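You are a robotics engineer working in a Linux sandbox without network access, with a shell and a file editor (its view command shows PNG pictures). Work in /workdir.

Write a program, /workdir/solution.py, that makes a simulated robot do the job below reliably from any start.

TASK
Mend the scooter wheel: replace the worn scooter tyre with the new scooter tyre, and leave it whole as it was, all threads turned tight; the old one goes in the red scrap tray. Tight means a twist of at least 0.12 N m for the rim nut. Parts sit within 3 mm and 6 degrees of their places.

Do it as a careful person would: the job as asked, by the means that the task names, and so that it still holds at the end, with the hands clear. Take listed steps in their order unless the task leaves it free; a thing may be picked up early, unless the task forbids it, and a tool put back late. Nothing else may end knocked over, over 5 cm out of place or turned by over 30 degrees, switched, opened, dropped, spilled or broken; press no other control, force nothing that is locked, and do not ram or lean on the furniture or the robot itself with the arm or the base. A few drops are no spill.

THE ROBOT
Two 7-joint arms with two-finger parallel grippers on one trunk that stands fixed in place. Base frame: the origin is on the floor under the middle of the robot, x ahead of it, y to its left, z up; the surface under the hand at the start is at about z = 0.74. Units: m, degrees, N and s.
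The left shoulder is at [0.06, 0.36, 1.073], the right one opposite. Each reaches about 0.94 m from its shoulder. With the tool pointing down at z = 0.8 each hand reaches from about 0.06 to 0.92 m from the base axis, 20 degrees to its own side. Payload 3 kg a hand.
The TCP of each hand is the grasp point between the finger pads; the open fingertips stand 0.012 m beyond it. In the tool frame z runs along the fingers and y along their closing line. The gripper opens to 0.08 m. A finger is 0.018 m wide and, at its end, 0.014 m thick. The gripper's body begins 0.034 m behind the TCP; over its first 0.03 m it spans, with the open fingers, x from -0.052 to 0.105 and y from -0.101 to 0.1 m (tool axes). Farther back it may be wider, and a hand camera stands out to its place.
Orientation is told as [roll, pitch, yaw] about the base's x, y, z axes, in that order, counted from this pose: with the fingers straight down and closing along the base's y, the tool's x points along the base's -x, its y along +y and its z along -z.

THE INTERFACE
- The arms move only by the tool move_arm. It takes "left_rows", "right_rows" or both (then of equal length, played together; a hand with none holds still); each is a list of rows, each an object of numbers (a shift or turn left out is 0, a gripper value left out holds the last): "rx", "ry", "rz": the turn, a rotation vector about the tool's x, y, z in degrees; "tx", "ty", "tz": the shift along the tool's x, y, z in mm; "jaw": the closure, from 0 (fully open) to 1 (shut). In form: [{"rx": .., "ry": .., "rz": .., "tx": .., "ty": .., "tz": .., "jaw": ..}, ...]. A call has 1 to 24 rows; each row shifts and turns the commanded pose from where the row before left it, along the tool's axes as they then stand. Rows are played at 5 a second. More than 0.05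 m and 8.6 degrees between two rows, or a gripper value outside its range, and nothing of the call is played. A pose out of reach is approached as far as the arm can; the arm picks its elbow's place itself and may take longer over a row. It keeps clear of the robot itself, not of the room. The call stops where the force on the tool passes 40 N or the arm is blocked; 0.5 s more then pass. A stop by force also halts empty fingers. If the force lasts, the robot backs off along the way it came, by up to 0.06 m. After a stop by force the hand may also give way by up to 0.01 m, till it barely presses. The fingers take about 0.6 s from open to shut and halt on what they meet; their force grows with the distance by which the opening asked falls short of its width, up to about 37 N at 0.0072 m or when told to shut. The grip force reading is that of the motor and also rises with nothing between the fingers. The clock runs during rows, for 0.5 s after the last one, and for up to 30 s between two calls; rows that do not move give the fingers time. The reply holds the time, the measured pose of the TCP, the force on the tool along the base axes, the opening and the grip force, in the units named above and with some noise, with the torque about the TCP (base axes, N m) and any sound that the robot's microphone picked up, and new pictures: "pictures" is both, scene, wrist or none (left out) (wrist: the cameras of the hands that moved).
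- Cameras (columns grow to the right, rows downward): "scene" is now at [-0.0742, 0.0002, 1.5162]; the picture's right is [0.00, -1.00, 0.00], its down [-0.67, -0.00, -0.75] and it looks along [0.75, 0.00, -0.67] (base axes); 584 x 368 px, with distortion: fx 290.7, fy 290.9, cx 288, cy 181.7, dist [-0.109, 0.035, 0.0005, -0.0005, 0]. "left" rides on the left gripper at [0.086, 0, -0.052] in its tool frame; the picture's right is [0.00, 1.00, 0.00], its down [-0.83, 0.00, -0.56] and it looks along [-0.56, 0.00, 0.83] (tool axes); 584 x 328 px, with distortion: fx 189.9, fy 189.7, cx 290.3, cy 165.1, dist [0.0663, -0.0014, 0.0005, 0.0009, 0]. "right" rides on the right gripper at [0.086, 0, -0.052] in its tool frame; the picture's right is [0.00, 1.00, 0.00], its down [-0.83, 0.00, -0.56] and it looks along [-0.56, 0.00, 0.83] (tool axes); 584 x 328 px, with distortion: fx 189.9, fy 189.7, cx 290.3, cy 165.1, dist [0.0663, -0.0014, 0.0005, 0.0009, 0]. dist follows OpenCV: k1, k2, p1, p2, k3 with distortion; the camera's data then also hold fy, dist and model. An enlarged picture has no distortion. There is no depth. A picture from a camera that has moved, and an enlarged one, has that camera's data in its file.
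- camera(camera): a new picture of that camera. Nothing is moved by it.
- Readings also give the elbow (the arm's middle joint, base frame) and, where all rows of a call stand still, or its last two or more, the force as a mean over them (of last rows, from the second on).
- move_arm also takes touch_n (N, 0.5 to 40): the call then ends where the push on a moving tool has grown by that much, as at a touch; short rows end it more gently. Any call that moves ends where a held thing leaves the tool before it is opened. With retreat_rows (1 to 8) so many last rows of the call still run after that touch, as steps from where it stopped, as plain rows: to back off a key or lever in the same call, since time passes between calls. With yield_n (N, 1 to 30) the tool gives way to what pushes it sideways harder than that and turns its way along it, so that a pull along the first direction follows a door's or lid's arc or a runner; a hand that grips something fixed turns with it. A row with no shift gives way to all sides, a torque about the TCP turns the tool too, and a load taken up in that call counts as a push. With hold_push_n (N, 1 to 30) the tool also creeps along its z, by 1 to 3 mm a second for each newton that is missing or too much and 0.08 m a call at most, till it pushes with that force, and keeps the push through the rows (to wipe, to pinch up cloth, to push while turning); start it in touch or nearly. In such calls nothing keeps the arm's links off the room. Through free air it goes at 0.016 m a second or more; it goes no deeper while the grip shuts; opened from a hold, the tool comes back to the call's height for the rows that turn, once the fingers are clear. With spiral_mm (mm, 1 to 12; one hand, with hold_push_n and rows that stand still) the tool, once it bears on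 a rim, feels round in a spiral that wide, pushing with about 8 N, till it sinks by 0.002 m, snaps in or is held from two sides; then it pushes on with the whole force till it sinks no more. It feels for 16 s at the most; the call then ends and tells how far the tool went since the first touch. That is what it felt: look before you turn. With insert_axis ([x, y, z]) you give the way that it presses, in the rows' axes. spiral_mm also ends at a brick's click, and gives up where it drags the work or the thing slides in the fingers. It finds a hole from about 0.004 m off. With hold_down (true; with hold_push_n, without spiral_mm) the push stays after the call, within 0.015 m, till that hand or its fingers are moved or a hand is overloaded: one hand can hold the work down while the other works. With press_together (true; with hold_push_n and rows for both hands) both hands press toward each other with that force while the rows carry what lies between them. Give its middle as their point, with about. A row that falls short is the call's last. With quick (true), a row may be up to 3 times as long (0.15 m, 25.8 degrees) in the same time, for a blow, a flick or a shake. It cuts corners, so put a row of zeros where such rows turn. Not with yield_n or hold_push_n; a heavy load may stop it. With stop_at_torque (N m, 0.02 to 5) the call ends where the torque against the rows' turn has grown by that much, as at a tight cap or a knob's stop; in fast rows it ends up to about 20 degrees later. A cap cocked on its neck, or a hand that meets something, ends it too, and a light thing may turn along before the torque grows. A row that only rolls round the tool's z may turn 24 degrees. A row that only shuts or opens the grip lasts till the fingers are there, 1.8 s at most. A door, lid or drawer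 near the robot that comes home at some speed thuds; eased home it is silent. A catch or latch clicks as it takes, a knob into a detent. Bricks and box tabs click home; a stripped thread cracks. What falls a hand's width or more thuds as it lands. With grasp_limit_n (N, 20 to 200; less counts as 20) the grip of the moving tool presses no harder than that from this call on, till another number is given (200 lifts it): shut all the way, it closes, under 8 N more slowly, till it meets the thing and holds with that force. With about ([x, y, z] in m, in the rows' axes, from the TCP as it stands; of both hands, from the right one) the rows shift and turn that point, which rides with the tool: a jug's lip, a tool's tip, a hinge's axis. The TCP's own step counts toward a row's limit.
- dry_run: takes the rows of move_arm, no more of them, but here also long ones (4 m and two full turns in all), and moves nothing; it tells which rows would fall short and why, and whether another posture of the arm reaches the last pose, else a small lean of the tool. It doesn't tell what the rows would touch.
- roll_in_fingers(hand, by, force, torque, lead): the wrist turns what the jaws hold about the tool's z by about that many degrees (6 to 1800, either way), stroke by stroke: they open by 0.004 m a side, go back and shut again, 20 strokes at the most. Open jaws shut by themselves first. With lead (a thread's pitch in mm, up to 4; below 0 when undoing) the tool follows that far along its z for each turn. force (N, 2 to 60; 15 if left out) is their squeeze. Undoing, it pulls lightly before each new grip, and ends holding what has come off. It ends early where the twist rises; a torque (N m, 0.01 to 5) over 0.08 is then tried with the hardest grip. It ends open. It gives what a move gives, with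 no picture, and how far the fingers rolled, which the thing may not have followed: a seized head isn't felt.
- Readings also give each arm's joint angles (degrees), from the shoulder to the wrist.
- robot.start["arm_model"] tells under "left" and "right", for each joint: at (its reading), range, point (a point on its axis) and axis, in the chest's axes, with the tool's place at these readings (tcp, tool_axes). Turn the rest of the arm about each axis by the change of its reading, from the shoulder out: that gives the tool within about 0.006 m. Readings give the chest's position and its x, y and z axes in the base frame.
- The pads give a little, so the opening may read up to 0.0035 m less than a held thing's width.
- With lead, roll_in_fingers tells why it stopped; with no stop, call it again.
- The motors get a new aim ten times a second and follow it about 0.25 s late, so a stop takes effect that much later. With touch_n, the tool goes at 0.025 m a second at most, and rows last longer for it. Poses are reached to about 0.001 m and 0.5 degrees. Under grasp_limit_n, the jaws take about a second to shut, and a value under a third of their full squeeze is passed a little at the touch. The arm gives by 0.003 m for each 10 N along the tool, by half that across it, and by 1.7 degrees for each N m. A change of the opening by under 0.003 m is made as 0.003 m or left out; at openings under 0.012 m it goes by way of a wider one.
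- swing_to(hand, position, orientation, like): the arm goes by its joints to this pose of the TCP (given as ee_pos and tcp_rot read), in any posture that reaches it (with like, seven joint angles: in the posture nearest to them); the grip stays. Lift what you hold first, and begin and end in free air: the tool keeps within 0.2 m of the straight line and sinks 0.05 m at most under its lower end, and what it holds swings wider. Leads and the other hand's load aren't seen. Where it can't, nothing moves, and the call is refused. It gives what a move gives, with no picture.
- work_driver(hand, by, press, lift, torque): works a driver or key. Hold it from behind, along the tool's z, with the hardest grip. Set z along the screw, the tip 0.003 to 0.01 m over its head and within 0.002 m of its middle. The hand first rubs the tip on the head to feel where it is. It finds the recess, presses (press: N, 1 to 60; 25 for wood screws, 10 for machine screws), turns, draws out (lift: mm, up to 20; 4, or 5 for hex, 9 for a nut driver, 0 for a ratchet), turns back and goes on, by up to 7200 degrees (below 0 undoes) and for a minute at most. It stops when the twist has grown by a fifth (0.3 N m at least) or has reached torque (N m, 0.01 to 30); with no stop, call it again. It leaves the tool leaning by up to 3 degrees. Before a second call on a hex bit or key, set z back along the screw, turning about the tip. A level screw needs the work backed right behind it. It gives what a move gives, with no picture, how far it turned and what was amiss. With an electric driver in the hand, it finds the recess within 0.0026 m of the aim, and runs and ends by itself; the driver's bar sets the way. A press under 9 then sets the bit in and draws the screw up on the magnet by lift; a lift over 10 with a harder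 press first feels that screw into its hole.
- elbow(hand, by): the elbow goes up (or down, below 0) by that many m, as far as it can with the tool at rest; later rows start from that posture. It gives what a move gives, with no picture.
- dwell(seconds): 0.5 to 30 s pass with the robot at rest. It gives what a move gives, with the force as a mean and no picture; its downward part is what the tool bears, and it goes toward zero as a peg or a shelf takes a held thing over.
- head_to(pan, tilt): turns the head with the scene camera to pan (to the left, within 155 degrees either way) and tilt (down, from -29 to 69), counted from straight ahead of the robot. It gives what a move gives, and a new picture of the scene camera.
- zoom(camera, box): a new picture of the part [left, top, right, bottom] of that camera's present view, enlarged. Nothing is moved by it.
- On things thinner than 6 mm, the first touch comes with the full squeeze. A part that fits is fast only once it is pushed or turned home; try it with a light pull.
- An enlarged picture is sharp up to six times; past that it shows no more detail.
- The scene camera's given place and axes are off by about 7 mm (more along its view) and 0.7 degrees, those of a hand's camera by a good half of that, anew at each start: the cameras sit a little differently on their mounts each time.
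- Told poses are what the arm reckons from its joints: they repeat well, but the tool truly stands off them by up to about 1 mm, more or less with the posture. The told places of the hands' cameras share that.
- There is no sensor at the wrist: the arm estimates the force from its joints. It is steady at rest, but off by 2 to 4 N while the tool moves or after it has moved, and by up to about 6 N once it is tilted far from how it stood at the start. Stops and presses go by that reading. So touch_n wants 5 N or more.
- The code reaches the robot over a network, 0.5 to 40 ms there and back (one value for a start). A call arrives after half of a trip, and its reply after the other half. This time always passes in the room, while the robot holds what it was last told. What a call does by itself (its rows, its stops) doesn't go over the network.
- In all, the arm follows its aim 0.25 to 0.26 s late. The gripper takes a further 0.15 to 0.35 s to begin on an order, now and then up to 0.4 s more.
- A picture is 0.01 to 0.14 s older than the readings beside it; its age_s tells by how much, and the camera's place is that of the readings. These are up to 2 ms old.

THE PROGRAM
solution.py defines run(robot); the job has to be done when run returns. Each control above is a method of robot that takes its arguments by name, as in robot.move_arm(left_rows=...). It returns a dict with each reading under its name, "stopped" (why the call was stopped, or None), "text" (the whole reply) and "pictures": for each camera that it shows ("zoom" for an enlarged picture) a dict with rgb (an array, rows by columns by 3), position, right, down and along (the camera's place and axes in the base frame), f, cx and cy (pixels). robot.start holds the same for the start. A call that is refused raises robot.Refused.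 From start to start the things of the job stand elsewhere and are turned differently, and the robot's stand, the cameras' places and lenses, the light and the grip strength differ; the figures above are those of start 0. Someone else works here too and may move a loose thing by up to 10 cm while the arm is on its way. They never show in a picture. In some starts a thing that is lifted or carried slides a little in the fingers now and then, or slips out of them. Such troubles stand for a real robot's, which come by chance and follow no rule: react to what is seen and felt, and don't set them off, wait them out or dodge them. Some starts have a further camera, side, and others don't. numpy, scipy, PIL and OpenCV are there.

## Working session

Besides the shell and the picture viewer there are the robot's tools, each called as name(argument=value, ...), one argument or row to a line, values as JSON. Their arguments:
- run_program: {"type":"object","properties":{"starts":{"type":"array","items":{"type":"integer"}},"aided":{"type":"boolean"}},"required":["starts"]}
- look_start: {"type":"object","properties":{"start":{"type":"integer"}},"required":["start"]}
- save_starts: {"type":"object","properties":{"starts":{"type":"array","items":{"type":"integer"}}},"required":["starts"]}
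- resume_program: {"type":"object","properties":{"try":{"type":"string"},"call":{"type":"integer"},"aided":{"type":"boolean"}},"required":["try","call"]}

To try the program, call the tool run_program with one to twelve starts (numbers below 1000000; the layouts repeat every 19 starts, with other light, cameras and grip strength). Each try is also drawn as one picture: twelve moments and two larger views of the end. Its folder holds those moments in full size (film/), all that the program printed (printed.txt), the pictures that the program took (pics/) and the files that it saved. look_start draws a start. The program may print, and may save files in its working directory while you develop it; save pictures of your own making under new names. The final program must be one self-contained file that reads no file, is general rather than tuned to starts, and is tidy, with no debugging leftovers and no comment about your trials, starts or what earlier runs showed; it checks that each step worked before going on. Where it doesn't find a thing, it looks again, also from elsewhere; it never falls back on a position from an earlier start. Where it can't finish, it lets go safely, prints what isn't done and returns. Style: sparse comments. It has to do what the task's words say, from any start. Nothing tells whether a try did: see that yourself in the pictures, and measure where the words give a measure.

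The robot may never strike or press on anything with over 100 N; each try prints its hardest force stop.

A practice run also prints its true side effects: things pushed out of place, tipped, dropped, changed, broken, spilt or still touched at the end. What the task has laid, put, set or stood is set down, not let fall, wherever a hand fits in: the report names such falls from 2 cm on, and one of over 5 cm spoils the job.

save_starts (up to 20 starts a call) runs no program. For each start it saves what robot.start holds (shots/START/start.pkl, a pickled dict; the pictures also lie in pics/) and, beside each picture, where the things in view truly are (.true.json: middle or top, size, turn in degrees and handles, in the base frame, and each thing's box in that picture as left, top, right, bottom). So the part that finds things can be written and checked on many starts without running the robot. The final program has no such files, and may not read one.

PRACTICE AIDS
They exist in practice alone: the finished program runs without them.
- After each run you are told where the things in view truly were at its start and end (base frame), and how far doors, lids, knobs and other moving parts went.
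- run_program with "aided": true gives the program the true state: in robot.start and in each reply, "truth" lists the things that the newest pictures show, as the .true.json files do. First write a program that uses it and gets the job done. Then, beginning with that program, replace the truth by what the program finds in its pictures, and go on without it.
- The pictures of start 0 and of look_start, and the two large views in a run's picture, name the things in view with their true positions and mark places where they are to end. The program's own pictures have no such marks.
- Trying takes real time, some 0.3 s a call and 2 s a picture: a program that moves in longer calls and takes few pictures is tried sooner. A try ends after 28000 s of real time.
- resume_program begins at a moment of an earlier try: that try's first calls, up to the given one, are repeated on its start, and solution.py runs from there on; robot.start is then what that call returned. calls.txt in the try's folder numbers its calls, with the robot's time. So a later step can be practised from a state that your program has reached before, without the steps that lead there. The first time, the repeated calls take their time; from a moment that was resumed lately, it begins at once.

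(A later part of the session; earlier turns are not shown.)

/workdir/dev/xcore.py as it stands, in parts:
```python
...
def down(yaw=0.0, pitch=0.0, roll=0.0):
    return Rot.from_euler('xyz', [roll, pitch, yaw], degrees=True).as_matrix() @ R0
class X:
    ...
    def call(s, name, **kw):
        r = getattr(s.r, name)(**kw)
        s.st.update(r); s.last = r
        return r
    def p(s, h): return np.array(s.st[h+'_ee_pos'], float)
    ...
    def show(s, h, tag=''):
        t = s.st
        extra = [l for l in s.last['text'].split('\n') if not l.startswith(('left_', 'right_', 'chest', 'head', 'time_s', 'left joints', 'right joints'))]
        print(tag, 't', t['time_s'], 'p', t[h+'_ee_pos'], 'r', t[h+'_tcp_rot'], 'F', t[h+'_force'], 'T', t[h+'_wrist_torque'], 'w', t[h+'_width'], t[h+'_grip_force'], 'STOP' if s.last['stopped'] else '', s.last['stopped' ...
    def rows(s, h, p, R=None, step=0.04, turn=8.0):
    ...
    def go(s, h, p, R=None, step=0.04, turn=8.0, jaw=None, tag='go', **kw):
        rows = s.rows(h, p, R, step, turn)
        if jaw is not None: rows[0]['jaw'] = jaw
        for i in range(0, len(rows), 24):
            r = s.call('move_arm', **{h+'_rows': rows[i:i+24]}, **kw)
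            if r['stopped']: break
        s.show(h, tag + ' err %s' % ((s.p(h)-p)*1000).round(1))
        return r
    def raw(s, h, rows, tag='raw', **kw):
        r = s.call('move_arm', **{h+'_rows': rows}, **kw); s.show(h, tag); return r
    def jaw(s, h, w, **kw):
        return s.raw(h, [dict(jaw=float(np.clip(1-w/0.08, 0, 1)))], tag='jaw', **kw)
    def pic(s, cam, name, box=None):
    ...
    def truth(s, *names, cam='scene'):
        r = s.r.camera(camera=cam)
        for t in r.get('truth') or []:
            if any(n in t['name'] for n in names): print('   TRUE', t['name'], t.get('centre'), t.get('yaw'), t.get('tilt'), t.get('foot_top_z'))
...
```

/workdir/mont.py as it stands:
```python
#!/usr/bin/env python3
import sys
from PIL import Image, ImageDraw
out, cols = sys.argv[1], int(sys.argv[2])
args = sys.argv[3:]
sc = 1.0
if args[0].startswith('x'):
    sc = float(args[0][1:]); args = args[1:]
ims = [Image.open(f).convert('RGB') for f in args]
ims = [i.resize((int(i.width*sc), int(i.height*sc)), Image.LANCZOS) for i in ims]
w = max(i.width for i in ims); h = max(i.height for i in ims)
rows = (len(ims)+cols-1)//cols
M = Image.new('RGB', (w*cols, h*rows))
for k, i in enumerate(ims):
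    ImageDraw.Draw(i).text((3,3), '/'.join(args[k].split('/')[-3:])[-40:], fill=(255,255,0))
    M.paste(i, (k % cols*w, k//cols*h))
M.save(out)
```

resume_program(
  try="003_start0",
  call=29,
  aided=true,
)

```text
start 0: the program ran to its end; ended at 380 s after 140 calls; force stops 0; side effects: none; picture: runs/008_start0/film.png
truly, at the start (base frame, m): new scooter tyre middle [0.746, 0.354, 0.765], turned 102.0 degrees; outer rim half middle [0.74, 0.03, 0.822], turned -90.0 degrees; wheel trim middle [0.74, 0.03, 0.852], turned -90.0 degrees; worn scooter tyre middle [0.74, 0.03, 0.795], turned -90.0 degrees; red scrap tray top [0.8, -0.3, 0.744], turned -90.0 degrees
truly, at the end (base frame, m): new scooter tyre middle [0.746, 0.354, 0.765], turned 102.0 degrees; outer rim half middle [0.616, 0.49, 0.754], turned -90.0 degrees; rim nut middle [0.6, -0.07, 0.751], turned 90.0 degrees; rim nut middle [0.601, -0.12, 0.751], turned 90.0 degrees; rim nut middle [0.644, -0.11, 0.751], turned 90.0 degrees; rim nut middle [0.589, 0.03, 0.751], turned 90.0 degrees; wheel trim middle [0.61, 0.16, 0.762], turned -90.0 degrees; worn scooter tyre middle [0.74, 0.03, 0.795], turned -90.0 degrees; red scrap tray top [0.8, -0.3, 0.744], turned -90.0 degrees; leaflet middle [1.068, 0.156, 0.873], turned -100.0 degrees; scrap tray middle [0.8, -0.3, 0.754], turned -90.0 degrees
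.3] F [2.0, 1.3, -0.2] T [-0.27, 0.16, 0.08] w 0.0297 0.2   
go err [-0.6  0.5  0.1] t 348.1 p [0.7394, 0.0305, 0.8851] r [-0.4, 0.0, 0.1] F [0.0, 0.3, 0.3] T [-0.21, 0.03, 0.1] w 0.0495 0.0   
go err [0.5 0.3 0. ] t 351.1 p [0.7405, 0.0303, 0.885] r [0.0, 0.1, -79.9] F [0.3, 1.1, 0.1] T [-0.37, 0.02, 0.05] w 0.0495 0.0   
go err [0.2 0.4 0.2] t 353.7 p [0.7402, 0.0304, 0.8852] r [0.0, 0.1, 0.2] F [0.7, 0.4, -0.5] T [-0.3, 0.07, 0.11] w 0.0495 0.1   
go err [-1.  -0.5 -0.2] t 355.2 p [0.739, 0.0295, 0.8378] r [0.0, 0.1, -0.1] F [-0.1, 0.7, 1.6] T [-0.15, -0.08, 0.16] w 0.0495 0.0   
jaw t 356.9 p [0.7397, 0.0298, 0.8378] r [0.0, 0.1, -0.1] F [0.6, -0.9, 0.5] T [0.01, 0.05, 0.04] w 0.0297 36.9   
go err [-0.3 -0.4  1.3] t 359.9 p [0.7397, 0.0296, 0.8963] r [0.0, 0.1, -0.1] F [1.2, 0.5, -1.8] T [-0.18, 0.14, 0.03] w 0.0297 36.5   
   TRUE outer rim half [0.74, 0.03, 0.88] -90.0 0 [0.866, 0.894]
go err [-1.3  0.4 -0.5] t 363.1 p [0.6137, 0.4904, 0.8945] r [0.1, -0.2, 0.3] F [1.5, -0.5, -2.1] T [-0.01, 0.13, -0.05] w 0.0297 37.3   
go err [ 0.  -0.8 -0.1] t 364.8 p [0.615, 0.4892, 0.7799] r [0.0, -0.1, -0.3] F [1.0, -0.5, -1.0] T [-0.15, 0.21, 0.09] w 0.0297 37.1   
go err [ 0.7  0.1 12.8] t 366.5 p [0.6157, 0.4901, 0.7728] r [0.0, -0.1, -0.2] F [-0.3, -0.2, 2.1] T [-0.26, -0.12, 0.13] w 0.0297 36.9 STOP stopped in row 6 (left hand): the force on the tool changed by as much as was asked; the commanded pose now lies on the row's line, as far along as the tool got ["stopped in row 6 (left hand): the force on the tool changed by as much as was asked; the commanded pose now lies on the row's line, as far along as the tool got"]
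jaw t 367.7 p [0.6157, 0.4902, 0.7728] r [0.0, -0.1, -0.2] F [-0.6, 0.1, 1.8] T [-0.16, -0.06, 0.12] w 0.0597 0.1   
go err [ 0.1 -0.7 -0.4] t 368.8 p [0.6151, 0.4893, 0.8296] r [0.0, -0.1, 0.2] F [1.1, 0.1, -0.1] T [-0.15, 0.08, 0.15] w 0.0597 0.1   
   TRUE outer rim half [0.616, 0.49, 0.754] -90.0 0 [0.74, 0.768]
go err [-0.8  0.7  0. ] t 370.4 p [0.6142, 0.4907, 0.95] r [0.0, -0.1, 0.3] F [0.9, 0.9, 1.0] T [-0.24, 0.11, 0.06] w 0.0597 0.1   
go err [-2.2 -1.  -0.2] t 373.9 p [0.7378, 0.029, 0.8848] r [0.0, 0.2, 0.0] F [0.7, 1.0, 0.7] T [-0.25, 0.01, 0.04] w 0.0597 0.1   
go err [ 0.1 -0.5  0.5] t 376.9 p [0.7401, 0.0295, 0.8855] r [-0.1, 0.0, -80.2] F [0.8, 0.1, 1.4] T [-0.16, 0.03, 0.11] w 0.0597 0.0   
go err [ 0.6 -0.7  0.3] t 380.0 p [0.7406, 0.0293, 0.8853] r [-0.1, 0.0, 0.0] F [0.4, 0.6, 0.8] T [-0.25, 0.04, 0.04] w 0.0597 0.0
```

```bash
cd /workdir; d=runs/008_start0; grep "TRUE\|STOP\|^jaw" $d/printed.txt | cut -c1-170; tail -1 $d/calls.txt; ./mont.py /tmp/m.png 3 $d/{n2_d,r0z,r3,r4z,s1,s2,t0,t0z,t1z}.png
```

```text
   TRUE rim nut [0.763, 0.006, 0.872] 151.0 1 [0.86, 0.883]
go err [-0.2 -0.5  8.9] t 110.2 p [0.5998, -0.0705, 0.7639] r [0.1, 0.1, -0.2] F [0.6, -0.5, 2.7] T [-0.09, 0.01, 0.03] w 0.0145 27.2 STOP stopped in row 9 (left hand): t
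jaw t 111.3 p [0.5998, -0.0705, 0.7639] r [0.1, 0.1, -0.2] F [0.5, -0.5, 2.7] T [-0.09, -0.01, 0.03] w 0.0297 0.2   
   TRUE rim nut [0.6, -0.07, 0.751] 90.0 0 [0.74, 0.762]
   TRUE rim nut [0.764, 0.055, 0.872] 150.0 1 [0.861, 0.883]
go err [ 1.3 -0.3  8.3] t 189.1 p [0.6013, -0.1203, 0.7633] r [-0.1, 0.1, 0.2] F [0.8, 1.5, 1.7] T [-0.33, 0.06, 0.14] w 0.0145 26.0 STOP stopped in row 10 (left hand): t
jaw t 190.2 p [0.6013, -0.1203, 0.7633] r [-0.1, 0.1, 0.2] F [0.7, 1.7, 1.5] T [-0.35, 0.06, 0.13] w 0.0297 0.1   
   TRUE rim nut [0.601, -0.12, 0.751] 90.0 0 [0.74, 0.762]
   TRUE rim nut [0.716, 0.055, 0.872] 151.0 1 [0.861, 0.883]
go err [-0.6 -0.5 18.8] t 265.9 p [0.6444, -0.1105, 0.7738] r [0.4, -0.4, -0.1] F [-0.5, -2.0, 1.8] T [0.03, -0.13, 0.06] w 0.0145 26.5 STOP stopped in row 4 (left hand):
jaw t 267.2 p [0.6443, -0.1106, 0.7743] r [0.2, 0.0, -0.1] F [0.6, -0.8, 1.7] T [0.04, 0.06, 0.12] w 0.0297 0.0   
   TRUE rim nut [0.644, -0.11, 0.751] 90.0 0 [0.74, 0.762]
   TRUE rim nut [0.716, 0.005, 0.872] 150.0 0 [0.861, 0.883]
go err [-0.3 -0.2  8.4] t 343.2 p [0.5897, 0.0298, 0.7634] r [-0.1, 0.1, 0.0] F [1.0, 2.2, 1.9] T [-0.33, 0.06, 0.13] w 0.0145 27.6 STOP stopped in row 9 (left hand): the
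jaw t 344.3 p [0.5897, 0.0299, 0.7634] r [-0.1, 0.1, 0.0] F [0.9, 2.3, 1.8] T [-0.33, 0.05, 0.13] w 0.0297 0.0   
   TRUE rim nut [0.589, 0.03, 0.751] 90.0 0 [0.74, 0.762]
jaw t 356.9 p [0.7397, 0.0298, 0.8378] r [0.0, 0.1, -0.1] F [0.6, -0.9, 0.5] T [0.01, 0.05, 0.04] w 0.0297 36.9   
   TRUE outer rim half [0.74, 0.03, 0.88] -90.0 0 [0.866, 0.894]
go err [ 0.7  0.1 12.8] t 366.5 p [0.6157, 0.4901, 0.7728] r [0.0, -0.1, -0.2] F [-0.3, -0.2, 2.1] T [-0.26, -0.12, 0.13] w 0.0297 36.9 STOP stopped in row 6 (left hand):
jaw t 367.7 p [0.6157, 0.4902, 0.7728] r [0.0, -0.1, -0.2] F [-0.6, 0.1, 1.8] T [-0.16, -0.06, 0.12] w 0.0597 0.1   
   TRUE outer rim half [0.616, 0.49, 0.754] -90.0 0 [0.74, 0.768]
169 380.0 s move_arm
```

View /tmp/m.png

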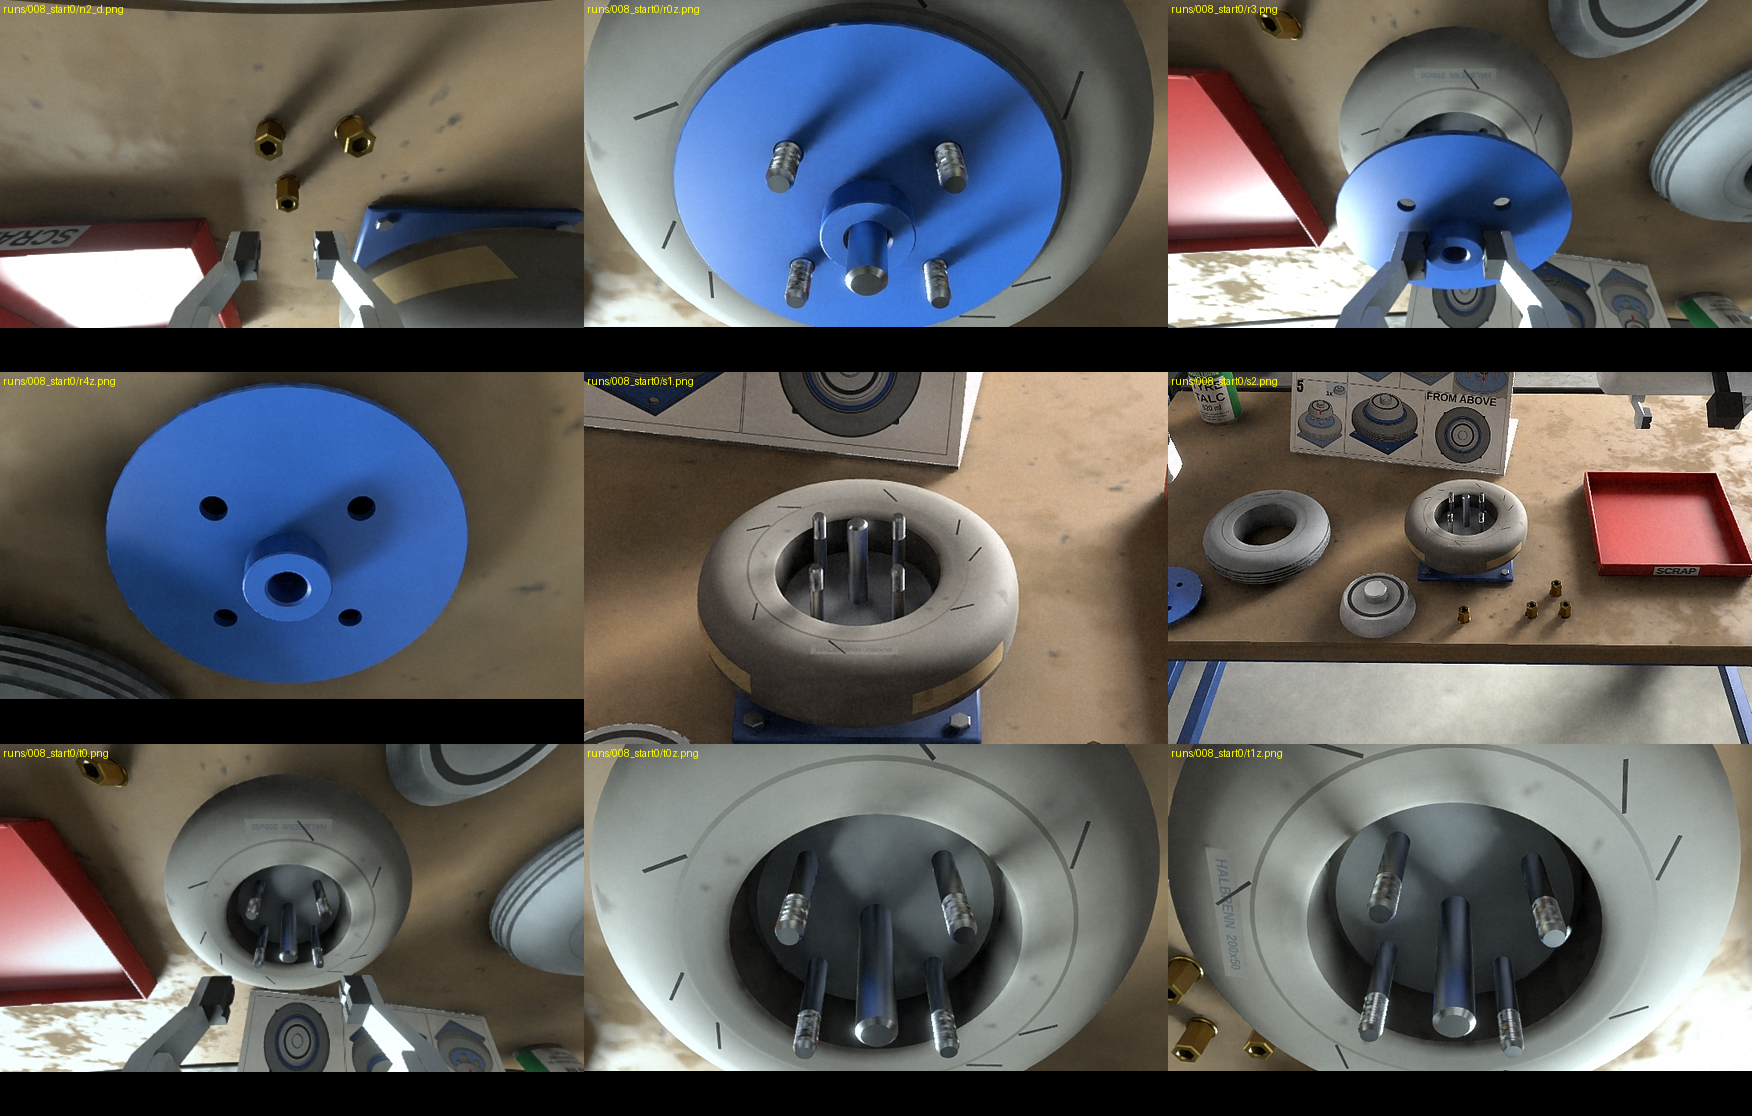

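```bash
cd /workdir; cat > dev/v0.py <<'EOF'
import numpy as np, cv2, pickle
from scipy.spatial.transform import Rotation as Rot
from scipy.optimize import least_squares
from PIL import Image
np.set_printoptions(precision=4, suppress=True, linewidth=160)
class View:
    def __init__(s, pic, mount=None):
        s.pic=pic; s.rgb=pic['rgb']; s.f=np.array([pic['f'],pic.get('fy',pic['f'])]); s.c=np.array([pic['cx'],pic['cy']])
        s.dist=np.array(pic.get('dist',np.zeros(5)),float)
        s.A0=Rot.from_matrix(np.column_stack([pic['right'],pic['down'],pic['along']])).as_matrix(); s.p0=np.array(pic['position'])
        s.set(np.zeros(6) if mount is None else mount)
        s.img=cv2.GaussianBlur(s.rgb.astype(np.float32),(0,0),0.8)
    def set(s,m):
        s.A=s.A0@Rot.from_rotvec(m[3:6]).as_matrix(); s.p=s.p0+s.A0@m[:3]
    def px(s,P):
        q=(np.asarray(P)-s.p)@s.A; x=q[...,0]/q[...,2]; y=q[...,1]/q[...,2]
        k1,k2,p1,p2,k3=s.dist; r=x*x+y*y; g=1+r*(k1+r*(k2+r*k3))
        return np.stack([x*g+2*p1*x*y+p2*(r+2*x*x), y*g+p1*(r+2*y*y)+2*p2*x*y],-1)*s.f+s.c
    def ray(s,uv):
        K=np.array([[s.f[0],0,s.c[0]],[0,s.f[1],s.c[1]],[0,0,1]])
        q=cv2.undistortPoints(np.array(uv,float).reshape(-1,1,2),K,s.dist)[:,0]
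        return np.c_[q,np.ones(len(q))]@s.A.T
    def at(s,uv,z):
        r=s.ray(uv); return s.p+r*((z-s.p[2])/r[:,2:])
    def edges(s,P,T,reach):
        u=s.px(P); t=s.px(P+1e-4*T)-u; t/=np.linalg.norm(t,axis=1,keepdims=True); n=np.c_[t[:,1],-t[:,0]]
        d=np.arange(-reach-.5,reach+.6,.25)
        g=(u[:,None]+d[None,:,None]*n[:,None]).astype(np.float32)
        pr=cv2.remap(s.img,g[...,0],g[...,1],cv2.INTER_CUBIC,borderMode=cv2.BORDER_REPLICATE)
        m=np.linalg.norm(pr[:,4:]-pr[:,:-4],axis=2); k=m.argmax(1)
        H,W=s.rgb.shape[:2]
        ok=(k>0)&(k<m.shape[1]-1)&(m.max(1)>3)&(u[:,0]>3)&(u[:,0]<W-4)&(u[:,1]>3)&(u[:,1]<H-4)
        return u+d[2:-2][k,None]*n, n, ok
def circ(c,r,n=120):
    a=np.linspace(0,2*np.pi,n,endpoint=False)
    return np.array(c)+r*np.c_[np.cos(a),np.sin(a),0*a], np.c_[-np.sin(a),np.cos(a),0*a]
def tri(obs):
    A=np.zeros((3,3));b=np.zeros(3)
    for v,uv in obs:
        r=v.ray([uv])[0]; r/=np.linalg.norm(r); M=np.eye(3)-np.outer(r,r); A+=M; b+=M@v.p
    return np.linalg.solve(A,b)
def draw(v,Ps,sc=2):
    im=cv2.resize(v.rgb,None,fx=sc,fy=sc,interpolation=cv2.INTER_CUBIC)
    for P in Ps:
        for u in v.px(P):
            if np.abs(u).max()<5000: cv2.circle(im,tuple(int(round(a)) for a in (u+.5)*sc-.5),1,(255,0,255),-1)
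    return im
EOF
cat > dev/m1.py <<'EOF'
from v0 import *
A=pickle.load(open('../runs/003_start0/pics.pkl','rb')); B=pickle.load(open('../runs/008_start0/pics.pkl','rb')); C=pickle.load(open('../runs/005_start0/pics.pkl','rb'))
v=View(A['a1']); print(v.at([(236,177),(241,177),(333,177),(338,177),(287,130),(287,137),(287,214)],0.86))
print({k:x for k,x in A['a6'].items() if k not in('rgb','truth')})
v=View(B['r0z']);print(v.at([(90,170),(477,170),(283,24)],0.824))
# ring views + rim views
vs={k:View(A[k]) for k in ['a0','a1','a2','a3','a5','a6']}; vs.update({k:View(B[k]) for k in ['r0','r0z','r1z','n0_a','n1_a','n2_a','n3_a']})
def model(x,k):
    c=[0.74,0.03]
    if k in('a0','a1','a2','a3'): return [circ([*c,x[6]],x[7]),circ([*c,x[6]],x[8])]
    return [circ([*c,0.824],0.063)]
x=np.r_[np.zeros(6),0.86,0.0345,0.038]; x[0]=0.002
for reach in (1.6,1.6,1.6,1,1,1):
    obs=[]
    for k,v in vs.items():
        v.set(x)
        for i,(P,T) in enumerate(model(x,k)): obs.append((k,i,*v.edges(P,T,reach*v.f[0]/190*(1 if k[0]=='a' and k<'a4' else 2))))
    def res(x):
        for v in vs.values(): v.set(x)
        return np.concatenate([((vs[k].px(model(x,k)[i][0])-e)*n).sum(1)[ok] for k,i,e,n,ok in obs]+[x[:3]/0.01,x[3:6]/0.02])
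    r=least_squares(res,x,loss='cauchy',f_scale=0.3,x_scale=1e-3); x=r.x; print(x*1000,np.median(np.abs(r.fun)))
np.save('mount0.npy',x[:6])
ims=[draw(vs[k],[m[0] for m in model(x,k)],1.5) for k in ['a3','a6','r1z','n0_a']]
Image.fromarray(np.vstack([np.hstack([i[:485] for i in ims[:2]]),np.hstack([i[:485] for i in ims[2:]])])).save('/tmp/m.png')
EOF
cd dev; python3 m1.py
```

```text
[[ 0.7408 -0.0095  0.86  ]
 [ 0.7408 -0.0058  0.86  ]
 [ 0.7409  0.0626  0.86  ]
 [ 0.7409  0.0663  0.86  ]
 [ 0.7032  0.0287  0.86  ]
 [ 0.7081  0.0287  0.86  ]
 [ 0.7812  0.0279  0.86  ]]
{'position': array([0.6527, 0.0299, 0.9715]), 'right': array([-0.0005,  1.    ,  0.0025]), 'down': array([ 0.829 , -0.001 ,  0.5593]), 'along': array([ 0.5593,  0.0024, -0.829 ]), 'f': 526.0, 'cx': 266.7, 'cy': 286.0, 'age_s': 0.055, 'tcp': array([0.7399, 0.0293, 0.92  ]), 'R': array([[-1.    , -0.0017, -0.0052],
       [-0.0017,  1.    ,  0.0017],
       [ 0.0052,  0.0017, -1.    ]]), 'width': 0.0799}
[[ 0.7291 -0.0308  0.824 ]
 [ 0.7284  0.0871  0.824 ]
 [ 0.685   0.0286  0.824 ]]
[  1.2148   0.4682  -1.2868  11.0683   5.197    0.2286 859.1771  35.0298  38.1649] 0.9692239519083572
[  0.3029  -0.9608  -1.0664   7.0505  10.2289  -2.2611 858.1642  35.5418  38.2431] 0.7961866885846136
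[  0.2762  -1.1919  -0.9423   6.0402  10.2108  -1.5983 858.2453  35.804   38.0102] 0.758145932691089
[  0.3057  -1.4376  -0.7574   4.7528   9.6423  -1.7636 858.1183  35.9664  37.983 ] 0.5238188173458965
[  0.0264  -1.3494  -0.711    5.3345  11.1399  -2.3518 858.1737  36.1058  37.9642] 0.5148982557058048
[ -0.1818  -1.3286  -0.7581   5.2999  12.5929  -2.0445 858.2457  36.1997  37.9361] 0.5179163330621191
```

View /tmp/m.png

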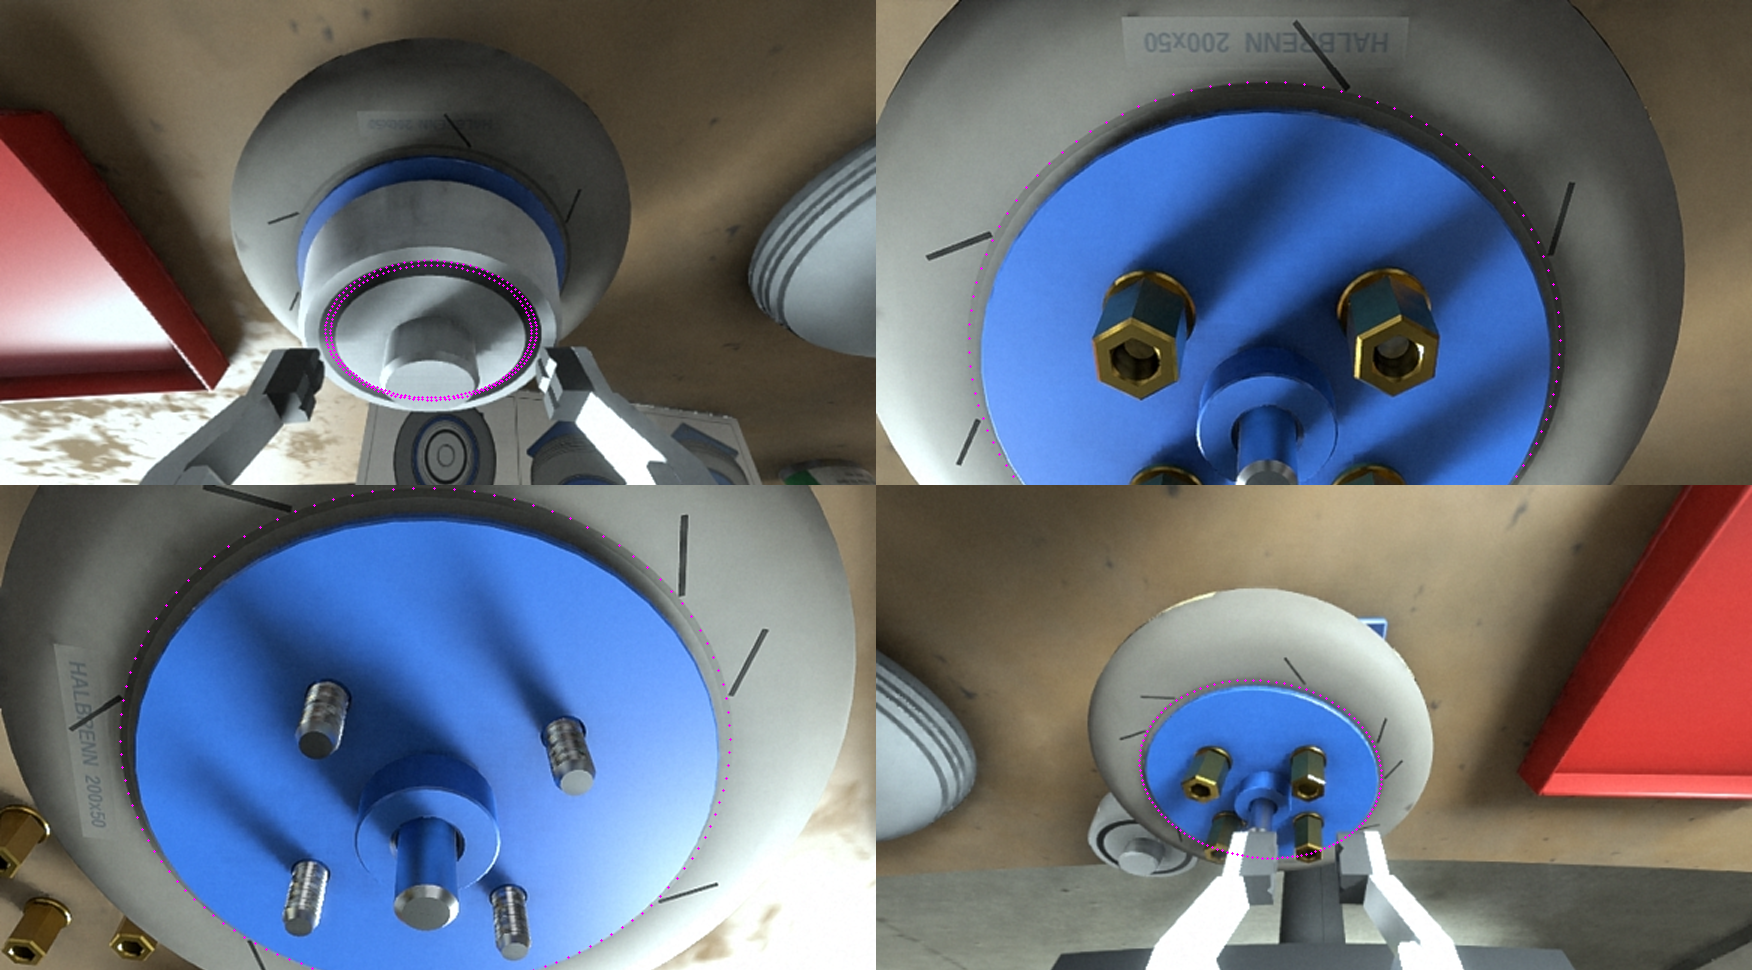

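```bash
cd /workdir/dev; python3 - <<'EOF'
s=open('v0.py').read()
s=s.replace("def edges(s,P,T,reach):","def edges(s,P,T,reach,pol=None):").replace("m=np.linalg.norm(pr[:,4:]-pr[:,:-4],axis=2);","dd=pr[:,4:]-pr[:,:-4]; m=np.linalg.norm(dd,axis=2) if pol is None else dd@np.array(pol,np.float32);")
s=s.replace("n=np.c_[t[:,1],-t[:,0]]","n=np.c_[-t[:,1],t[:,0]]")
open('v0.py','w').write(s)
s=open('m1.py').read()
s=s.replace("circ([*c,0.824],0.063)","circ([*c,0.824],x[9])").replace("0.86,0.0345,0.038]","0.858,0.0345,0.0385,0.06]")
s=s.replace("reach*v.f[0]/190*(1 if k[0]=='a' and k<'a4' else 2))","reach*v.f[0]/190, ([-1,-1,-1] if i==0 else [1,1,1]) if k<'a4' else [1,0,-1])").replace("(1.6,1.6,1.6,1,1,1)","(5,3,2,1,1)")
s=s[:s.index("ims=")]
s=s.replace("v=View(A['a1'])","#").replace("print({k","#").replace("v=View(B['r0z'])","#")
s+='''
m=x[:6]
V={k:View(p,m) for k,p in B.items() if k[0]!='s'}
print('axle top',tri([(V['t0z'],(876-584,1031-744)),(V['t1z'],(1454-1168,1023-744))]), V['t0z'].at([(876-584,1031-744)],0.855))
print('axle',V['t0z'].at([(854-584,1025-744),(898-584,1025-744)],0.853))
print('stud',tri([(V['t0z'],(965-584,933-744)),(V['t1z'],(1381-1168,912-744))]),tri([(V['t0z'],(789-584,936-744)),(V['t1z'],(1371-1168,1034-744))]))
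print('stud w',V['t0z'].at([(775-584,930-744),(805-584,930-744)],0.837))
for k,us in (('t0z',[(728-584,920-744),(1023-584,920-744),(876-584,814-744)]),):
    print('bore',V[k].at(us,0.82))
print('line',V['t0z'].at([(675-584,910-744),(1077-584,910-744),(876-584,757-744)],0.82))
print('outer',V['t0z'].at([(591-584,860-744),(1159-584,860-744)],0.805))
for z in (0.782,0.786,0.79): print('hub',z,V['t0z'].at([(757-584,890-744),(994-584,890-744),(900-584,999-744),(876-584,917-744)],z).ravel())
print('boss',V['r0z'].at([(820-584,233),(916-584,233),(843-584,235),(892-584,235)],0.836).ravel())
print('holes',V['r4z'].at([(199,508-372),(228,508-372),(347,508-372),(376,508-372),(106,535-372),(468,535-372)],0.756).ravel())
v=View(A['a1'],m);print('trim',v.at([(227,177),(348,177)],0.858).ravel(),v.at([(219,155),(354,155),(287,96)],0.83).ravel())
'''
open('m1.py','w').write(s)
EOF
python3 m1.py
```

```text
[  0.6477  -3.7995  -6.0988   4.2141   8.7299   0.7136 859.1256  35.5623  41.3673  62.7135] 0.31573154564372086
[  0.4096  -4.5697  -4.8875   1.8894   9.9041  -2.7029 858.3828  35.7551  41.4722  62.1811] 0.23583513708909773
[  0.3022  -4.6259  -4.8304   1.7227  10.5592  -2.8881 858.3164  35.7552  41.463   62.1421] 0.24245838716065593
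[  0.2536  -4.6087  -4.6314   1.9172  10.6999  -4.1564 858.2445  35.7135  41.4162  62.0622] 0.23450435961371524
[  0.2341  -4.5997  -4.7117   1.9798  10.8496  -4.8357 858.2618  35.727   41.4317  62.1087] 0.24024919635179892
axle top [0.7404 0.0301 0.8529] [[0.7379 0.0302 0.855 ]]
axle [[0.7377 0.0242 0.853 ]
 [0.7377 0.0362 0.853 ]]
stud [0.7164 0.0542 0.8398] [0.7173 0.0064 0.8398]
stud w [[0.7173 0.0021 0.837 ]
 [0.7173 0.0104 0.837 ]]
bore [[ 0.7255 -0.0169  0.82  ]
 [ 0.7252  0.0774  0.82  ]
 [ 0.6901  0.0301  0.82  ]]
line [[ 0.7217 -0.0328  0.82  ]
 [ 0.7214  0.0938  0.82  ]
 [ 0.6749  0.03    0.82  ]]
outer [[ 0.712  -0.0633  0.805 ]
 [ 0.7112  0.1241  0.805 ]]
hub 0.782 [ 0.7366 -0.0174  0.782   0.7363  0.0783  0.782   0.7968  0.0424  0.782   0.7495  0.0306  0.782 ]
hub 0.786 [ 0.7343 -0.0162  0.786   0.7339  0.077   0.786   0.7929  0.0421  0.786   0.7469  0.0306  0.786 ]
hub 0.79 [ 0.7319 -0.015   0.79    0.7316  0.0758  0.79    0.789   0.0418  0.79    0.7442  0.0306  0.79  ]
boss [0.7381 0.0157 0.836  0.7377 0.045  0.836  0.7388 0.0227 0.836  0.7386 0.0377 0.836 ]
holes [0.5933 0.4616 0.756  0.5932 0.471  0.756  0.5928 0.5095 0.756  0.5927 0.519  0.756  0.6039 0.4293 0.756  0.6028 0.5514 0.756 ]
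trim [ 0.7368 -0.0154  0.858   0.7364  0.0768  0.858 ] [ 0.7342 -0.0293  0.83    0.7336  0.0887  0.83    0.6838  0.03    0.83  ]
```

```bash
cd /workdir/dev; python3 - <<'EOF'
s=open('m1.py').read()
s=s[:s.index("\nm=x[:6]")]
s+='''
for v in vs.values(): v.set(x)
np.set_printoptions(precision=1)
for k,i,e,n,ok in obs:
    d=((vs[k].px(model(x,k)[i][0])-e)*n).sum(1); d[~ok]=np.nan
    print(k,i,np.nanmedian(d.reshape(12,10),axis=1)*190/vs[k].f[0], vs[k].pic['tcp']*1000)
ims=[draw(vs[k],[m[0] for m in model(x,k)],1.5) for k in ['a3','a6']]
Image.fromarray(np.hstack([i[:485] for i in ims[:2]])).save('/tmp/m.png')
'''
open('m2.py','w').write(s)
EOF
python3 -W ignore m2.py | tail -17
```

```text
a0 0 [-0.2 -0.2 -0.3 -0.  -0.  -0.   0.   0.  -0.2 -0.2 -0.2 -0.2] [689.9  29.1 980.7]
a0 1 [-0.1 -0.2 -0.  -0.   0.1 -0.   0.  -0.1 -0.2 -0.2 -0.2 -0.2] [689.9  29.1 980.7]
a1 0 [-0.1 -0.2 -0.3 -0.  -0.  -0.   0.1  0.3  0.3  0.1 -0.2  0. ] [740.3  30.  920.5]
a1 1 [ 0.   0.  -0.  -0.  -0.  -0.   0.2  0.   0.   0.   0.1  0. ] [740.3  30.  920.5]
a2 0 [ 0.2 -0.   0.1 -0.  -0.  -0.2 -0.2 -0.2  0.   0.   0.1  0. ] [740.9  29.9 920.1]
a2 1 [ 0.4 -0.  -0.  -0.  -0.1 -0.2 -0.2  0.   0.   0.3  0.4  0.5] [740.9  29.9 920.1]
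a3 0 [-0.5 -0.   0.2  0.2  0.2  0.   0.   0.   0.  -0.  -0.  -0.8] [739.5  30.2 874.5]
a3 1 [-0.3  0.2  0.1 -0.  -0.  -0.  -0.1  0.   0.  -0.  -0.  -0.5] [739.5  30.2 874.5]
a5 0 [ 0.   0.3  0.3  0.3 -0.1 -0.5 -0.2 -0.5 -0.7 -0.5 -0.2  0. ] [739.9  29.3 920. ]
a6 0 [ nan  nan -0.1 -0.4 -0.7 -0.2  0.1 -0.1  0.1  0.4  nan  nan] [739.9  29.3 920. ]
r0 0 [-0.1  0.   0.   0.   0.   0.   0.3  0.4  0.   0.   0.   0. ] [739.4  30.5 885.1]
r0z 0 [-0.2 -0.2 -0.2 -0.2  0.1  0.8  0.9  0.4  0.1  0.1 -0.1 -0.2] [739.4  30.5 885.1]
r1z 0 [-0.7 -0.8 -0.2  0.1  0.1  0.5  0.6  0.6  0.5  nan  0.4 -0.1] [740.5  30.3 885. ]
n0_a 0 [ nan -0.2  0.   0.1  0.4  nan  0.7  0.5  0.2 -0.5  0.3  0.3] [763.7   6.8 884.8]
n1_a 0 [-0.2 -0.7 -0.3  0.1  0.5  0.   nan  0.4  0.7 -0.3 -0.6 -0. ] [764.3  53.9 884.6]
n2_a 0 [ nan  nan  nan -0.6 -0.2  0.5  0.8  0.8  0.8  0.8  0.5  0.6] [716.1  54.  884.5]
n3_a 0 [-0.5 -0.5 -0.3 -0.3 -0.   0.2  0.3  0.4  0.3  0.3  0.4 -0.7] [715.9   5.4 885.6]
```

```bash
cd /workdir; sed -i "s/, extra or '')/, [e for e in extra if not e.startswith('stopped')] or '')/; s/s.last\['stopped'\] or ''/(s.last['stopped'] or '')[:70]/" dev/xcore.py
cat > dev/e7.py <<'EOF'
def run(robot):
    x = X(robot); h='left'
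    x.call('dwell', seconds=0.5)
    W = np.array([0.74,0.03,0])
    x.go(h, W+[0,0,0.83], down(0), step=0.01)
    x.go(h, W+[0,0,0.80], down(0), step=0.002, touch_n=6)
    x.go(h, x.p(h)+[0,0,0.0015])
    x.raw(h,[dict(jaw=0.0),{},{}])
    x.pic(h,'a0')
    z=x.p(h)[2]
    x.go(h, W+[0,0,z+0.015], down(0), step=0.003)
    x.truth('worn',cam=h)
    x.go(h, W+[0,0,z+0.04], down(0), step=0.005)
    x.truth('worn',cam=h)
    x.call('dwell', seconds=3); x.show(h,'dwell')
    x.truth('worn',cam=h)
    x.pic(h,'a1'); x.pic('scene','s1',[240,125,330,205])
    x.go(h, W+[0,0,z], down(0), step=0.003, touch_n=6)
    x.jaw(h,0.06)
    x.truth('worn',cam=h)
    x.go(h, W+[0,0,0.88], down(0), step=0.02)
    G=W+[0,0.074,0]
    x.go(h, G+[0,0,0.88], down(0), jaw=0.1)
    x.go(h, G+[0,0,0.83], down(0), step=0.02)
    x.go(h, G+[0,0,0.79], down(0), step=0.002, touch_n=6)
    x.go(h, x.p(h)+[0,0,0.0015])
    x.jaw(h,0)
    x.pic(h,'a2')
    z=x.p(h)[2]
    x.truth('worn',cam=h)
    x.go(h, G+[0,0,z+0.015], down(0), step=0.003)
    x.truth('worn',cam=h)
    x.go(h, G+[0,0,z+0.05], down(0), step=0.005)
    x.truth('worn',cam=h)
    x.call('dwell', seconds=3); x.show(h,'dwell')
    x.truth('worn',cam=h)
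    x.pic(h,'a3'); x.pic('scene','s2',[240,125,330,205])
EOF
cat dev/xcore.py dev/e7.py > solution.py
```

```text
(no output)
```

resume_program(
  try="008_start0",
  call=169,
  aided=true,
)

```text
start 0: the program ran to its end; ended at 420 s after 33 calls; force stops 0; side effects: sw worn is still touched; picture: runs/009_start0/film.png
truly, at the start (base frame, m): new scooter tyre middle [0.746, 0.354, 0.765], turned 102.0 degrees; outer rim half middle [0.74, 0.03, 0.822], turned -90.0 degrees; wheel trim middle [0.74, 0.03, 0.852], turned -90.0 degrees; worn scooter tyre middle [0.74, 0.03, 0.795], turned -90.0 degrees; red scrap tray top [0.8, -0.3, 0.744], turned -90.0 degrees
truly, at the end (base frame, m): new scooter tyre middle [0.746, 0.354, 0.765], turned 102.0 degrees; outer rim half middle [0.616, 0.49, 0.754], turned -90.0 degrees; rim nut middle [0.6, -0.07, 0.751], turned 90.0 degrees; rim nut middle [0.601, -0.12, 0.751], turned 90.0 degrees; rim nut middle [0.644, -0.11, 0.751], turned 90.0 degrees; rim nut middle [0.589, 0.03, 0.751], turned 90.0 degrees; wheel trim middle [0.61, 0.16, 0.762], turned -90.0 degrees; worn scooter tyre middle [0.74, 0.032, 0.851], turned -89.0 degrees; red scrap tray top [0.8, -0.3, 0.744], turned -90.0 degrees; leaflet middle [1.068, 0.156, 0.873], turned -100.0 degrees; scrap tray middle [0.8, -0.3, 0.754], turned -90.0 degrees
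F [-0.4, 1.3, 1.5] T [-0.19, -0.05, -0.02] w 0.0733 0.0   
go err [ 0.4  0.3 -1.5] t 393.5 p [0.7404, 0.0303, 0.8346] r [0.1, 0.3, -0.1] F [-0.4, 1.5, -5.6] T [-0.22, -0.05, -0.06] w 0.0733 0.0   
   TRUE worn scooter tyre [0.74, 0.03, 0.808] -90.0 1 [0.782, 0.834]
go err [-0.5  0.2  0.6] t 395.2 p [0.7395, 0.0302, 0.8617] r [0.1, 0.3, 0.3] F [1.3, 1.3, -5.0] T [-0.29, 0.05, -0.06] w 0.0733 0.0   
   TRUE worn scooter tyre [0.739, 0.03, 0.835] -90.0 0 [0.809, 0.861]
dwell t 398.7 p [0.7396, 0.0303, 0.8614] r [0.1, 0.3, 0.3] F [1.1, 1.3, -5.0] T [-0.29, 0.03, -0.06] w 0.0733 0.2   
   TRUE worn scooter tyre [0.739, 0.03, 0.835] -90.0 0 [0.809, 0.861]
go err [-0.2 -0.4  0.2] t 402.3 p [0.7398, 0.0296, 0.8213] r [-0.2, -0.1, 0.0] F [-0.5, 0.6, -2.0] T [-0.3, -0.04, 0.11] w 0.0733 0.1   
jaw t 403.9 p [0.7391, 0.0294, 0.8219] r [-0.2, -0.2, 0.0] F [-1.4, 1.1, 1.5] T [-0.29, -0.17, 0.09] w 0.0601 0.0   
   TRUE worn scooter tyre [0.74, 0.03, 0.795] -90.0 0 [0.77, 0.82]
go err [0.  0.2 0.5] t 405.1 p [0.74, 0.0302, 0.8805] r [-0.2, -0.2, 0.0] F [0.6, 1.8, 0.8] T [-0.4, -0.05, 0.09] w 0.0601 0.0   
go err [ 0.  -0.3  0.3] t 406.0 p [0.74, 0.1037, 0.8803] r [-0.2, 0.0, -0.1] F [0.9, -0.6, -0.1] T [-0.05, 0.15, 0.02] w 0.0719 0.1   
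go err [ 0.6  0.7 -0.1] t 407.1 p [0.7406, 0.1047, 0.8299] r [0.3, 0.0, -0.1] F [-0.2, 0.1, 0.8] T [-0.07, 0.04, 0.1] w 0.0719 0.1   
go err [ 0.8  0.7 30. ] t 409.2 p [0.7408, 0.1047, 0.82] r [0.0, 0.0, -0.2] F [0.5, 0.4, 2.7] T [-0.33, 0.05, 0.12] w 0.0719 0.1 STOP stopped in row 8 (left hand): the force on the tool changed by as much 
go err [-0.1 -0.1 -0.8] t 409.9 p [0.7407, 0.1046, 0.8207] r [0.3, 0.0, -0.2] F [-0.1, 0.3, 0.7] T [-0.24, 0.06, 0.07] w 0.0719 0.0   
jaw t 411.8 p [0.7403, 0.1042, 0.8212] r [0.8, 0.0, -0.1] F [1.4, -2.7, 0.8] T [0.16, 0.1, 0.04] w 0.0462 36.2   
   TRUE worn scooter tyre [0.74, 0.031, 0.796] -90.0 1 [0.769, 0.823]
go err [-0.3  0.5 -4.2] t 413.7 p [0.7397, 0.1045, 0.832] r [0.3, 0.2, 0.2] F [0.5, -4.2, -6.5] T [0.39, -0.08, 0.01] w 0.0455 35.1   
   TRUE worn scooter tyre [0.74, 0.032, 0.807] -89.0 2 [0.779, 0.835]
go err [0.3 1.8 4.1] t 415.8 p [0.7403, 0.1058, 0.8753] r [-0.6, 0.1, 0.1] F [0.0, 0.4, -5.0] T [0.15, -0.07, 0.08] w 0.0455 34.0   
   TRUE worn scooter tyre [0.74, 0.033, 0.851] -89.0 3 [0.821, 0.881]
dwell t 419.4 p [0.7402, 0.1056, 0.8751] r [-0.6, 0.0, 0.1] F [-0.1, 0.3, -5.2] T [0.16, -0.08, 0.08] w 0.0455 33.6   
   TRUE worn scooter tyre [0.74, 0.032, 0.851] -89.0 3 [0.821, 0.881]
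```

```bash
cd /workdir; d=runs/009_start0; head -14 $d/printed.txt | cut -c1-220; ./mont.py /tmp/m.png 3 $d/{a0,a1,s1,a2,a3,s2}.png
```

```text
go err [-0.8 -0.1 -0.3] t 382.8 p [0.7392, 0.0299, 0.8297] r [-0.2, -0.1, -0.2] F [0.4, 0.7, 2.4] T [-0.19, -0.01, 0.09] w 0.0597 0.0   
go err [ 0.   0.2 19.8] t 385.0 p [0.74, 0.0302, 0.8198] r [-0.2, -0.1, -0.2] F [0.4, 0.4, 1.7] T [-0.1, 0.01, 0.04] w 0.0597 0.0 STOP stopped in row 8 (left hand): the force on the tool changed by as much 
go err [-0.1 -0.2 -0.3] t 385.7 p [0.7399, 0.03, 0.821] r [-0.2, -0.1, -0.2] F [-0.1, 1.0, 2.0] T [-0.17, 0.0, 0.0] w 0.0597 0.0   
raw t 391.6 p [0.7399, 0.0301, 0.8211] r [-0.2, -0.1, -0.2] F [-0.4, 1.3, 1.5] T [-0.19, -0.05, -0.02] w 0.0733 0.0   
go err [ 0.4  0.3 -1.5] t 393.5 p [0.7404, 0.0303, 0.8346] r [0.1, 0.3, -0.1] F [-0.4, 1.5, -5.6] T [-0.22, -0.05, -0.06] w 0.0733 0.0   
   TRUE worn scooter tyre [0.74, 0.03, 0.808] -90.0 1 [0.782, 0.834]
go err [-0.5  0.2  0.6] t 395.2 p [0.7395, 0.0302, 0.8617] r [0.1, 0.3, 0.3] F [1.3, 1.3, -5.0] T [-0.29, 0.05, -0.06] w 0.0733 0.0   
   TRUE worn scooter tyre [0.739, 0.03, 0.835] -90.0 0 [0.809, 0.861]
dwell t 398.7 p [0.7396, 0.0303, 0.8614] r [0.1, 0.3, 0.3] F [1.1, 1.3, -5.0] T [-0.29, 0.03, -0.06] w 0.0733 0.2   
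   TRUE worn scooter tyre [0.739, 0.03, 0.835] -90.0 0 [0.809, 0.861]
go err [-0.2 -0.4  0.2] t 402.3 p [0.7398, 0.0296, 0.8213] r [-0.2, -0.1, 0.0] F [-0.5, 0.6, -2.0] T [-0.3, -0.04, 0.11] w 0.0733 0.1   
jaw t 403.9 p [0.7391, 0.0294, 0.8219] r [-0.2, -0.2, 0.0] F [-1.4, 1.1, 1.5] T [-0.29, -0.17, 0.09] w 0.0601 0.0   
   TRUE worn scooter tyre [0.74, 0.03, 0.795] -90.0 0 [0.77, 0.82]
go err [0.  0.2 0.5] t 405.1 p [0.74, 0.0302, 0.8805] r [-0.2, -0.2, 0.0] F [0.6, 1.8, 0.8] T [-0.4, -0.05, 0.09] w 0.0601 0.0   
```

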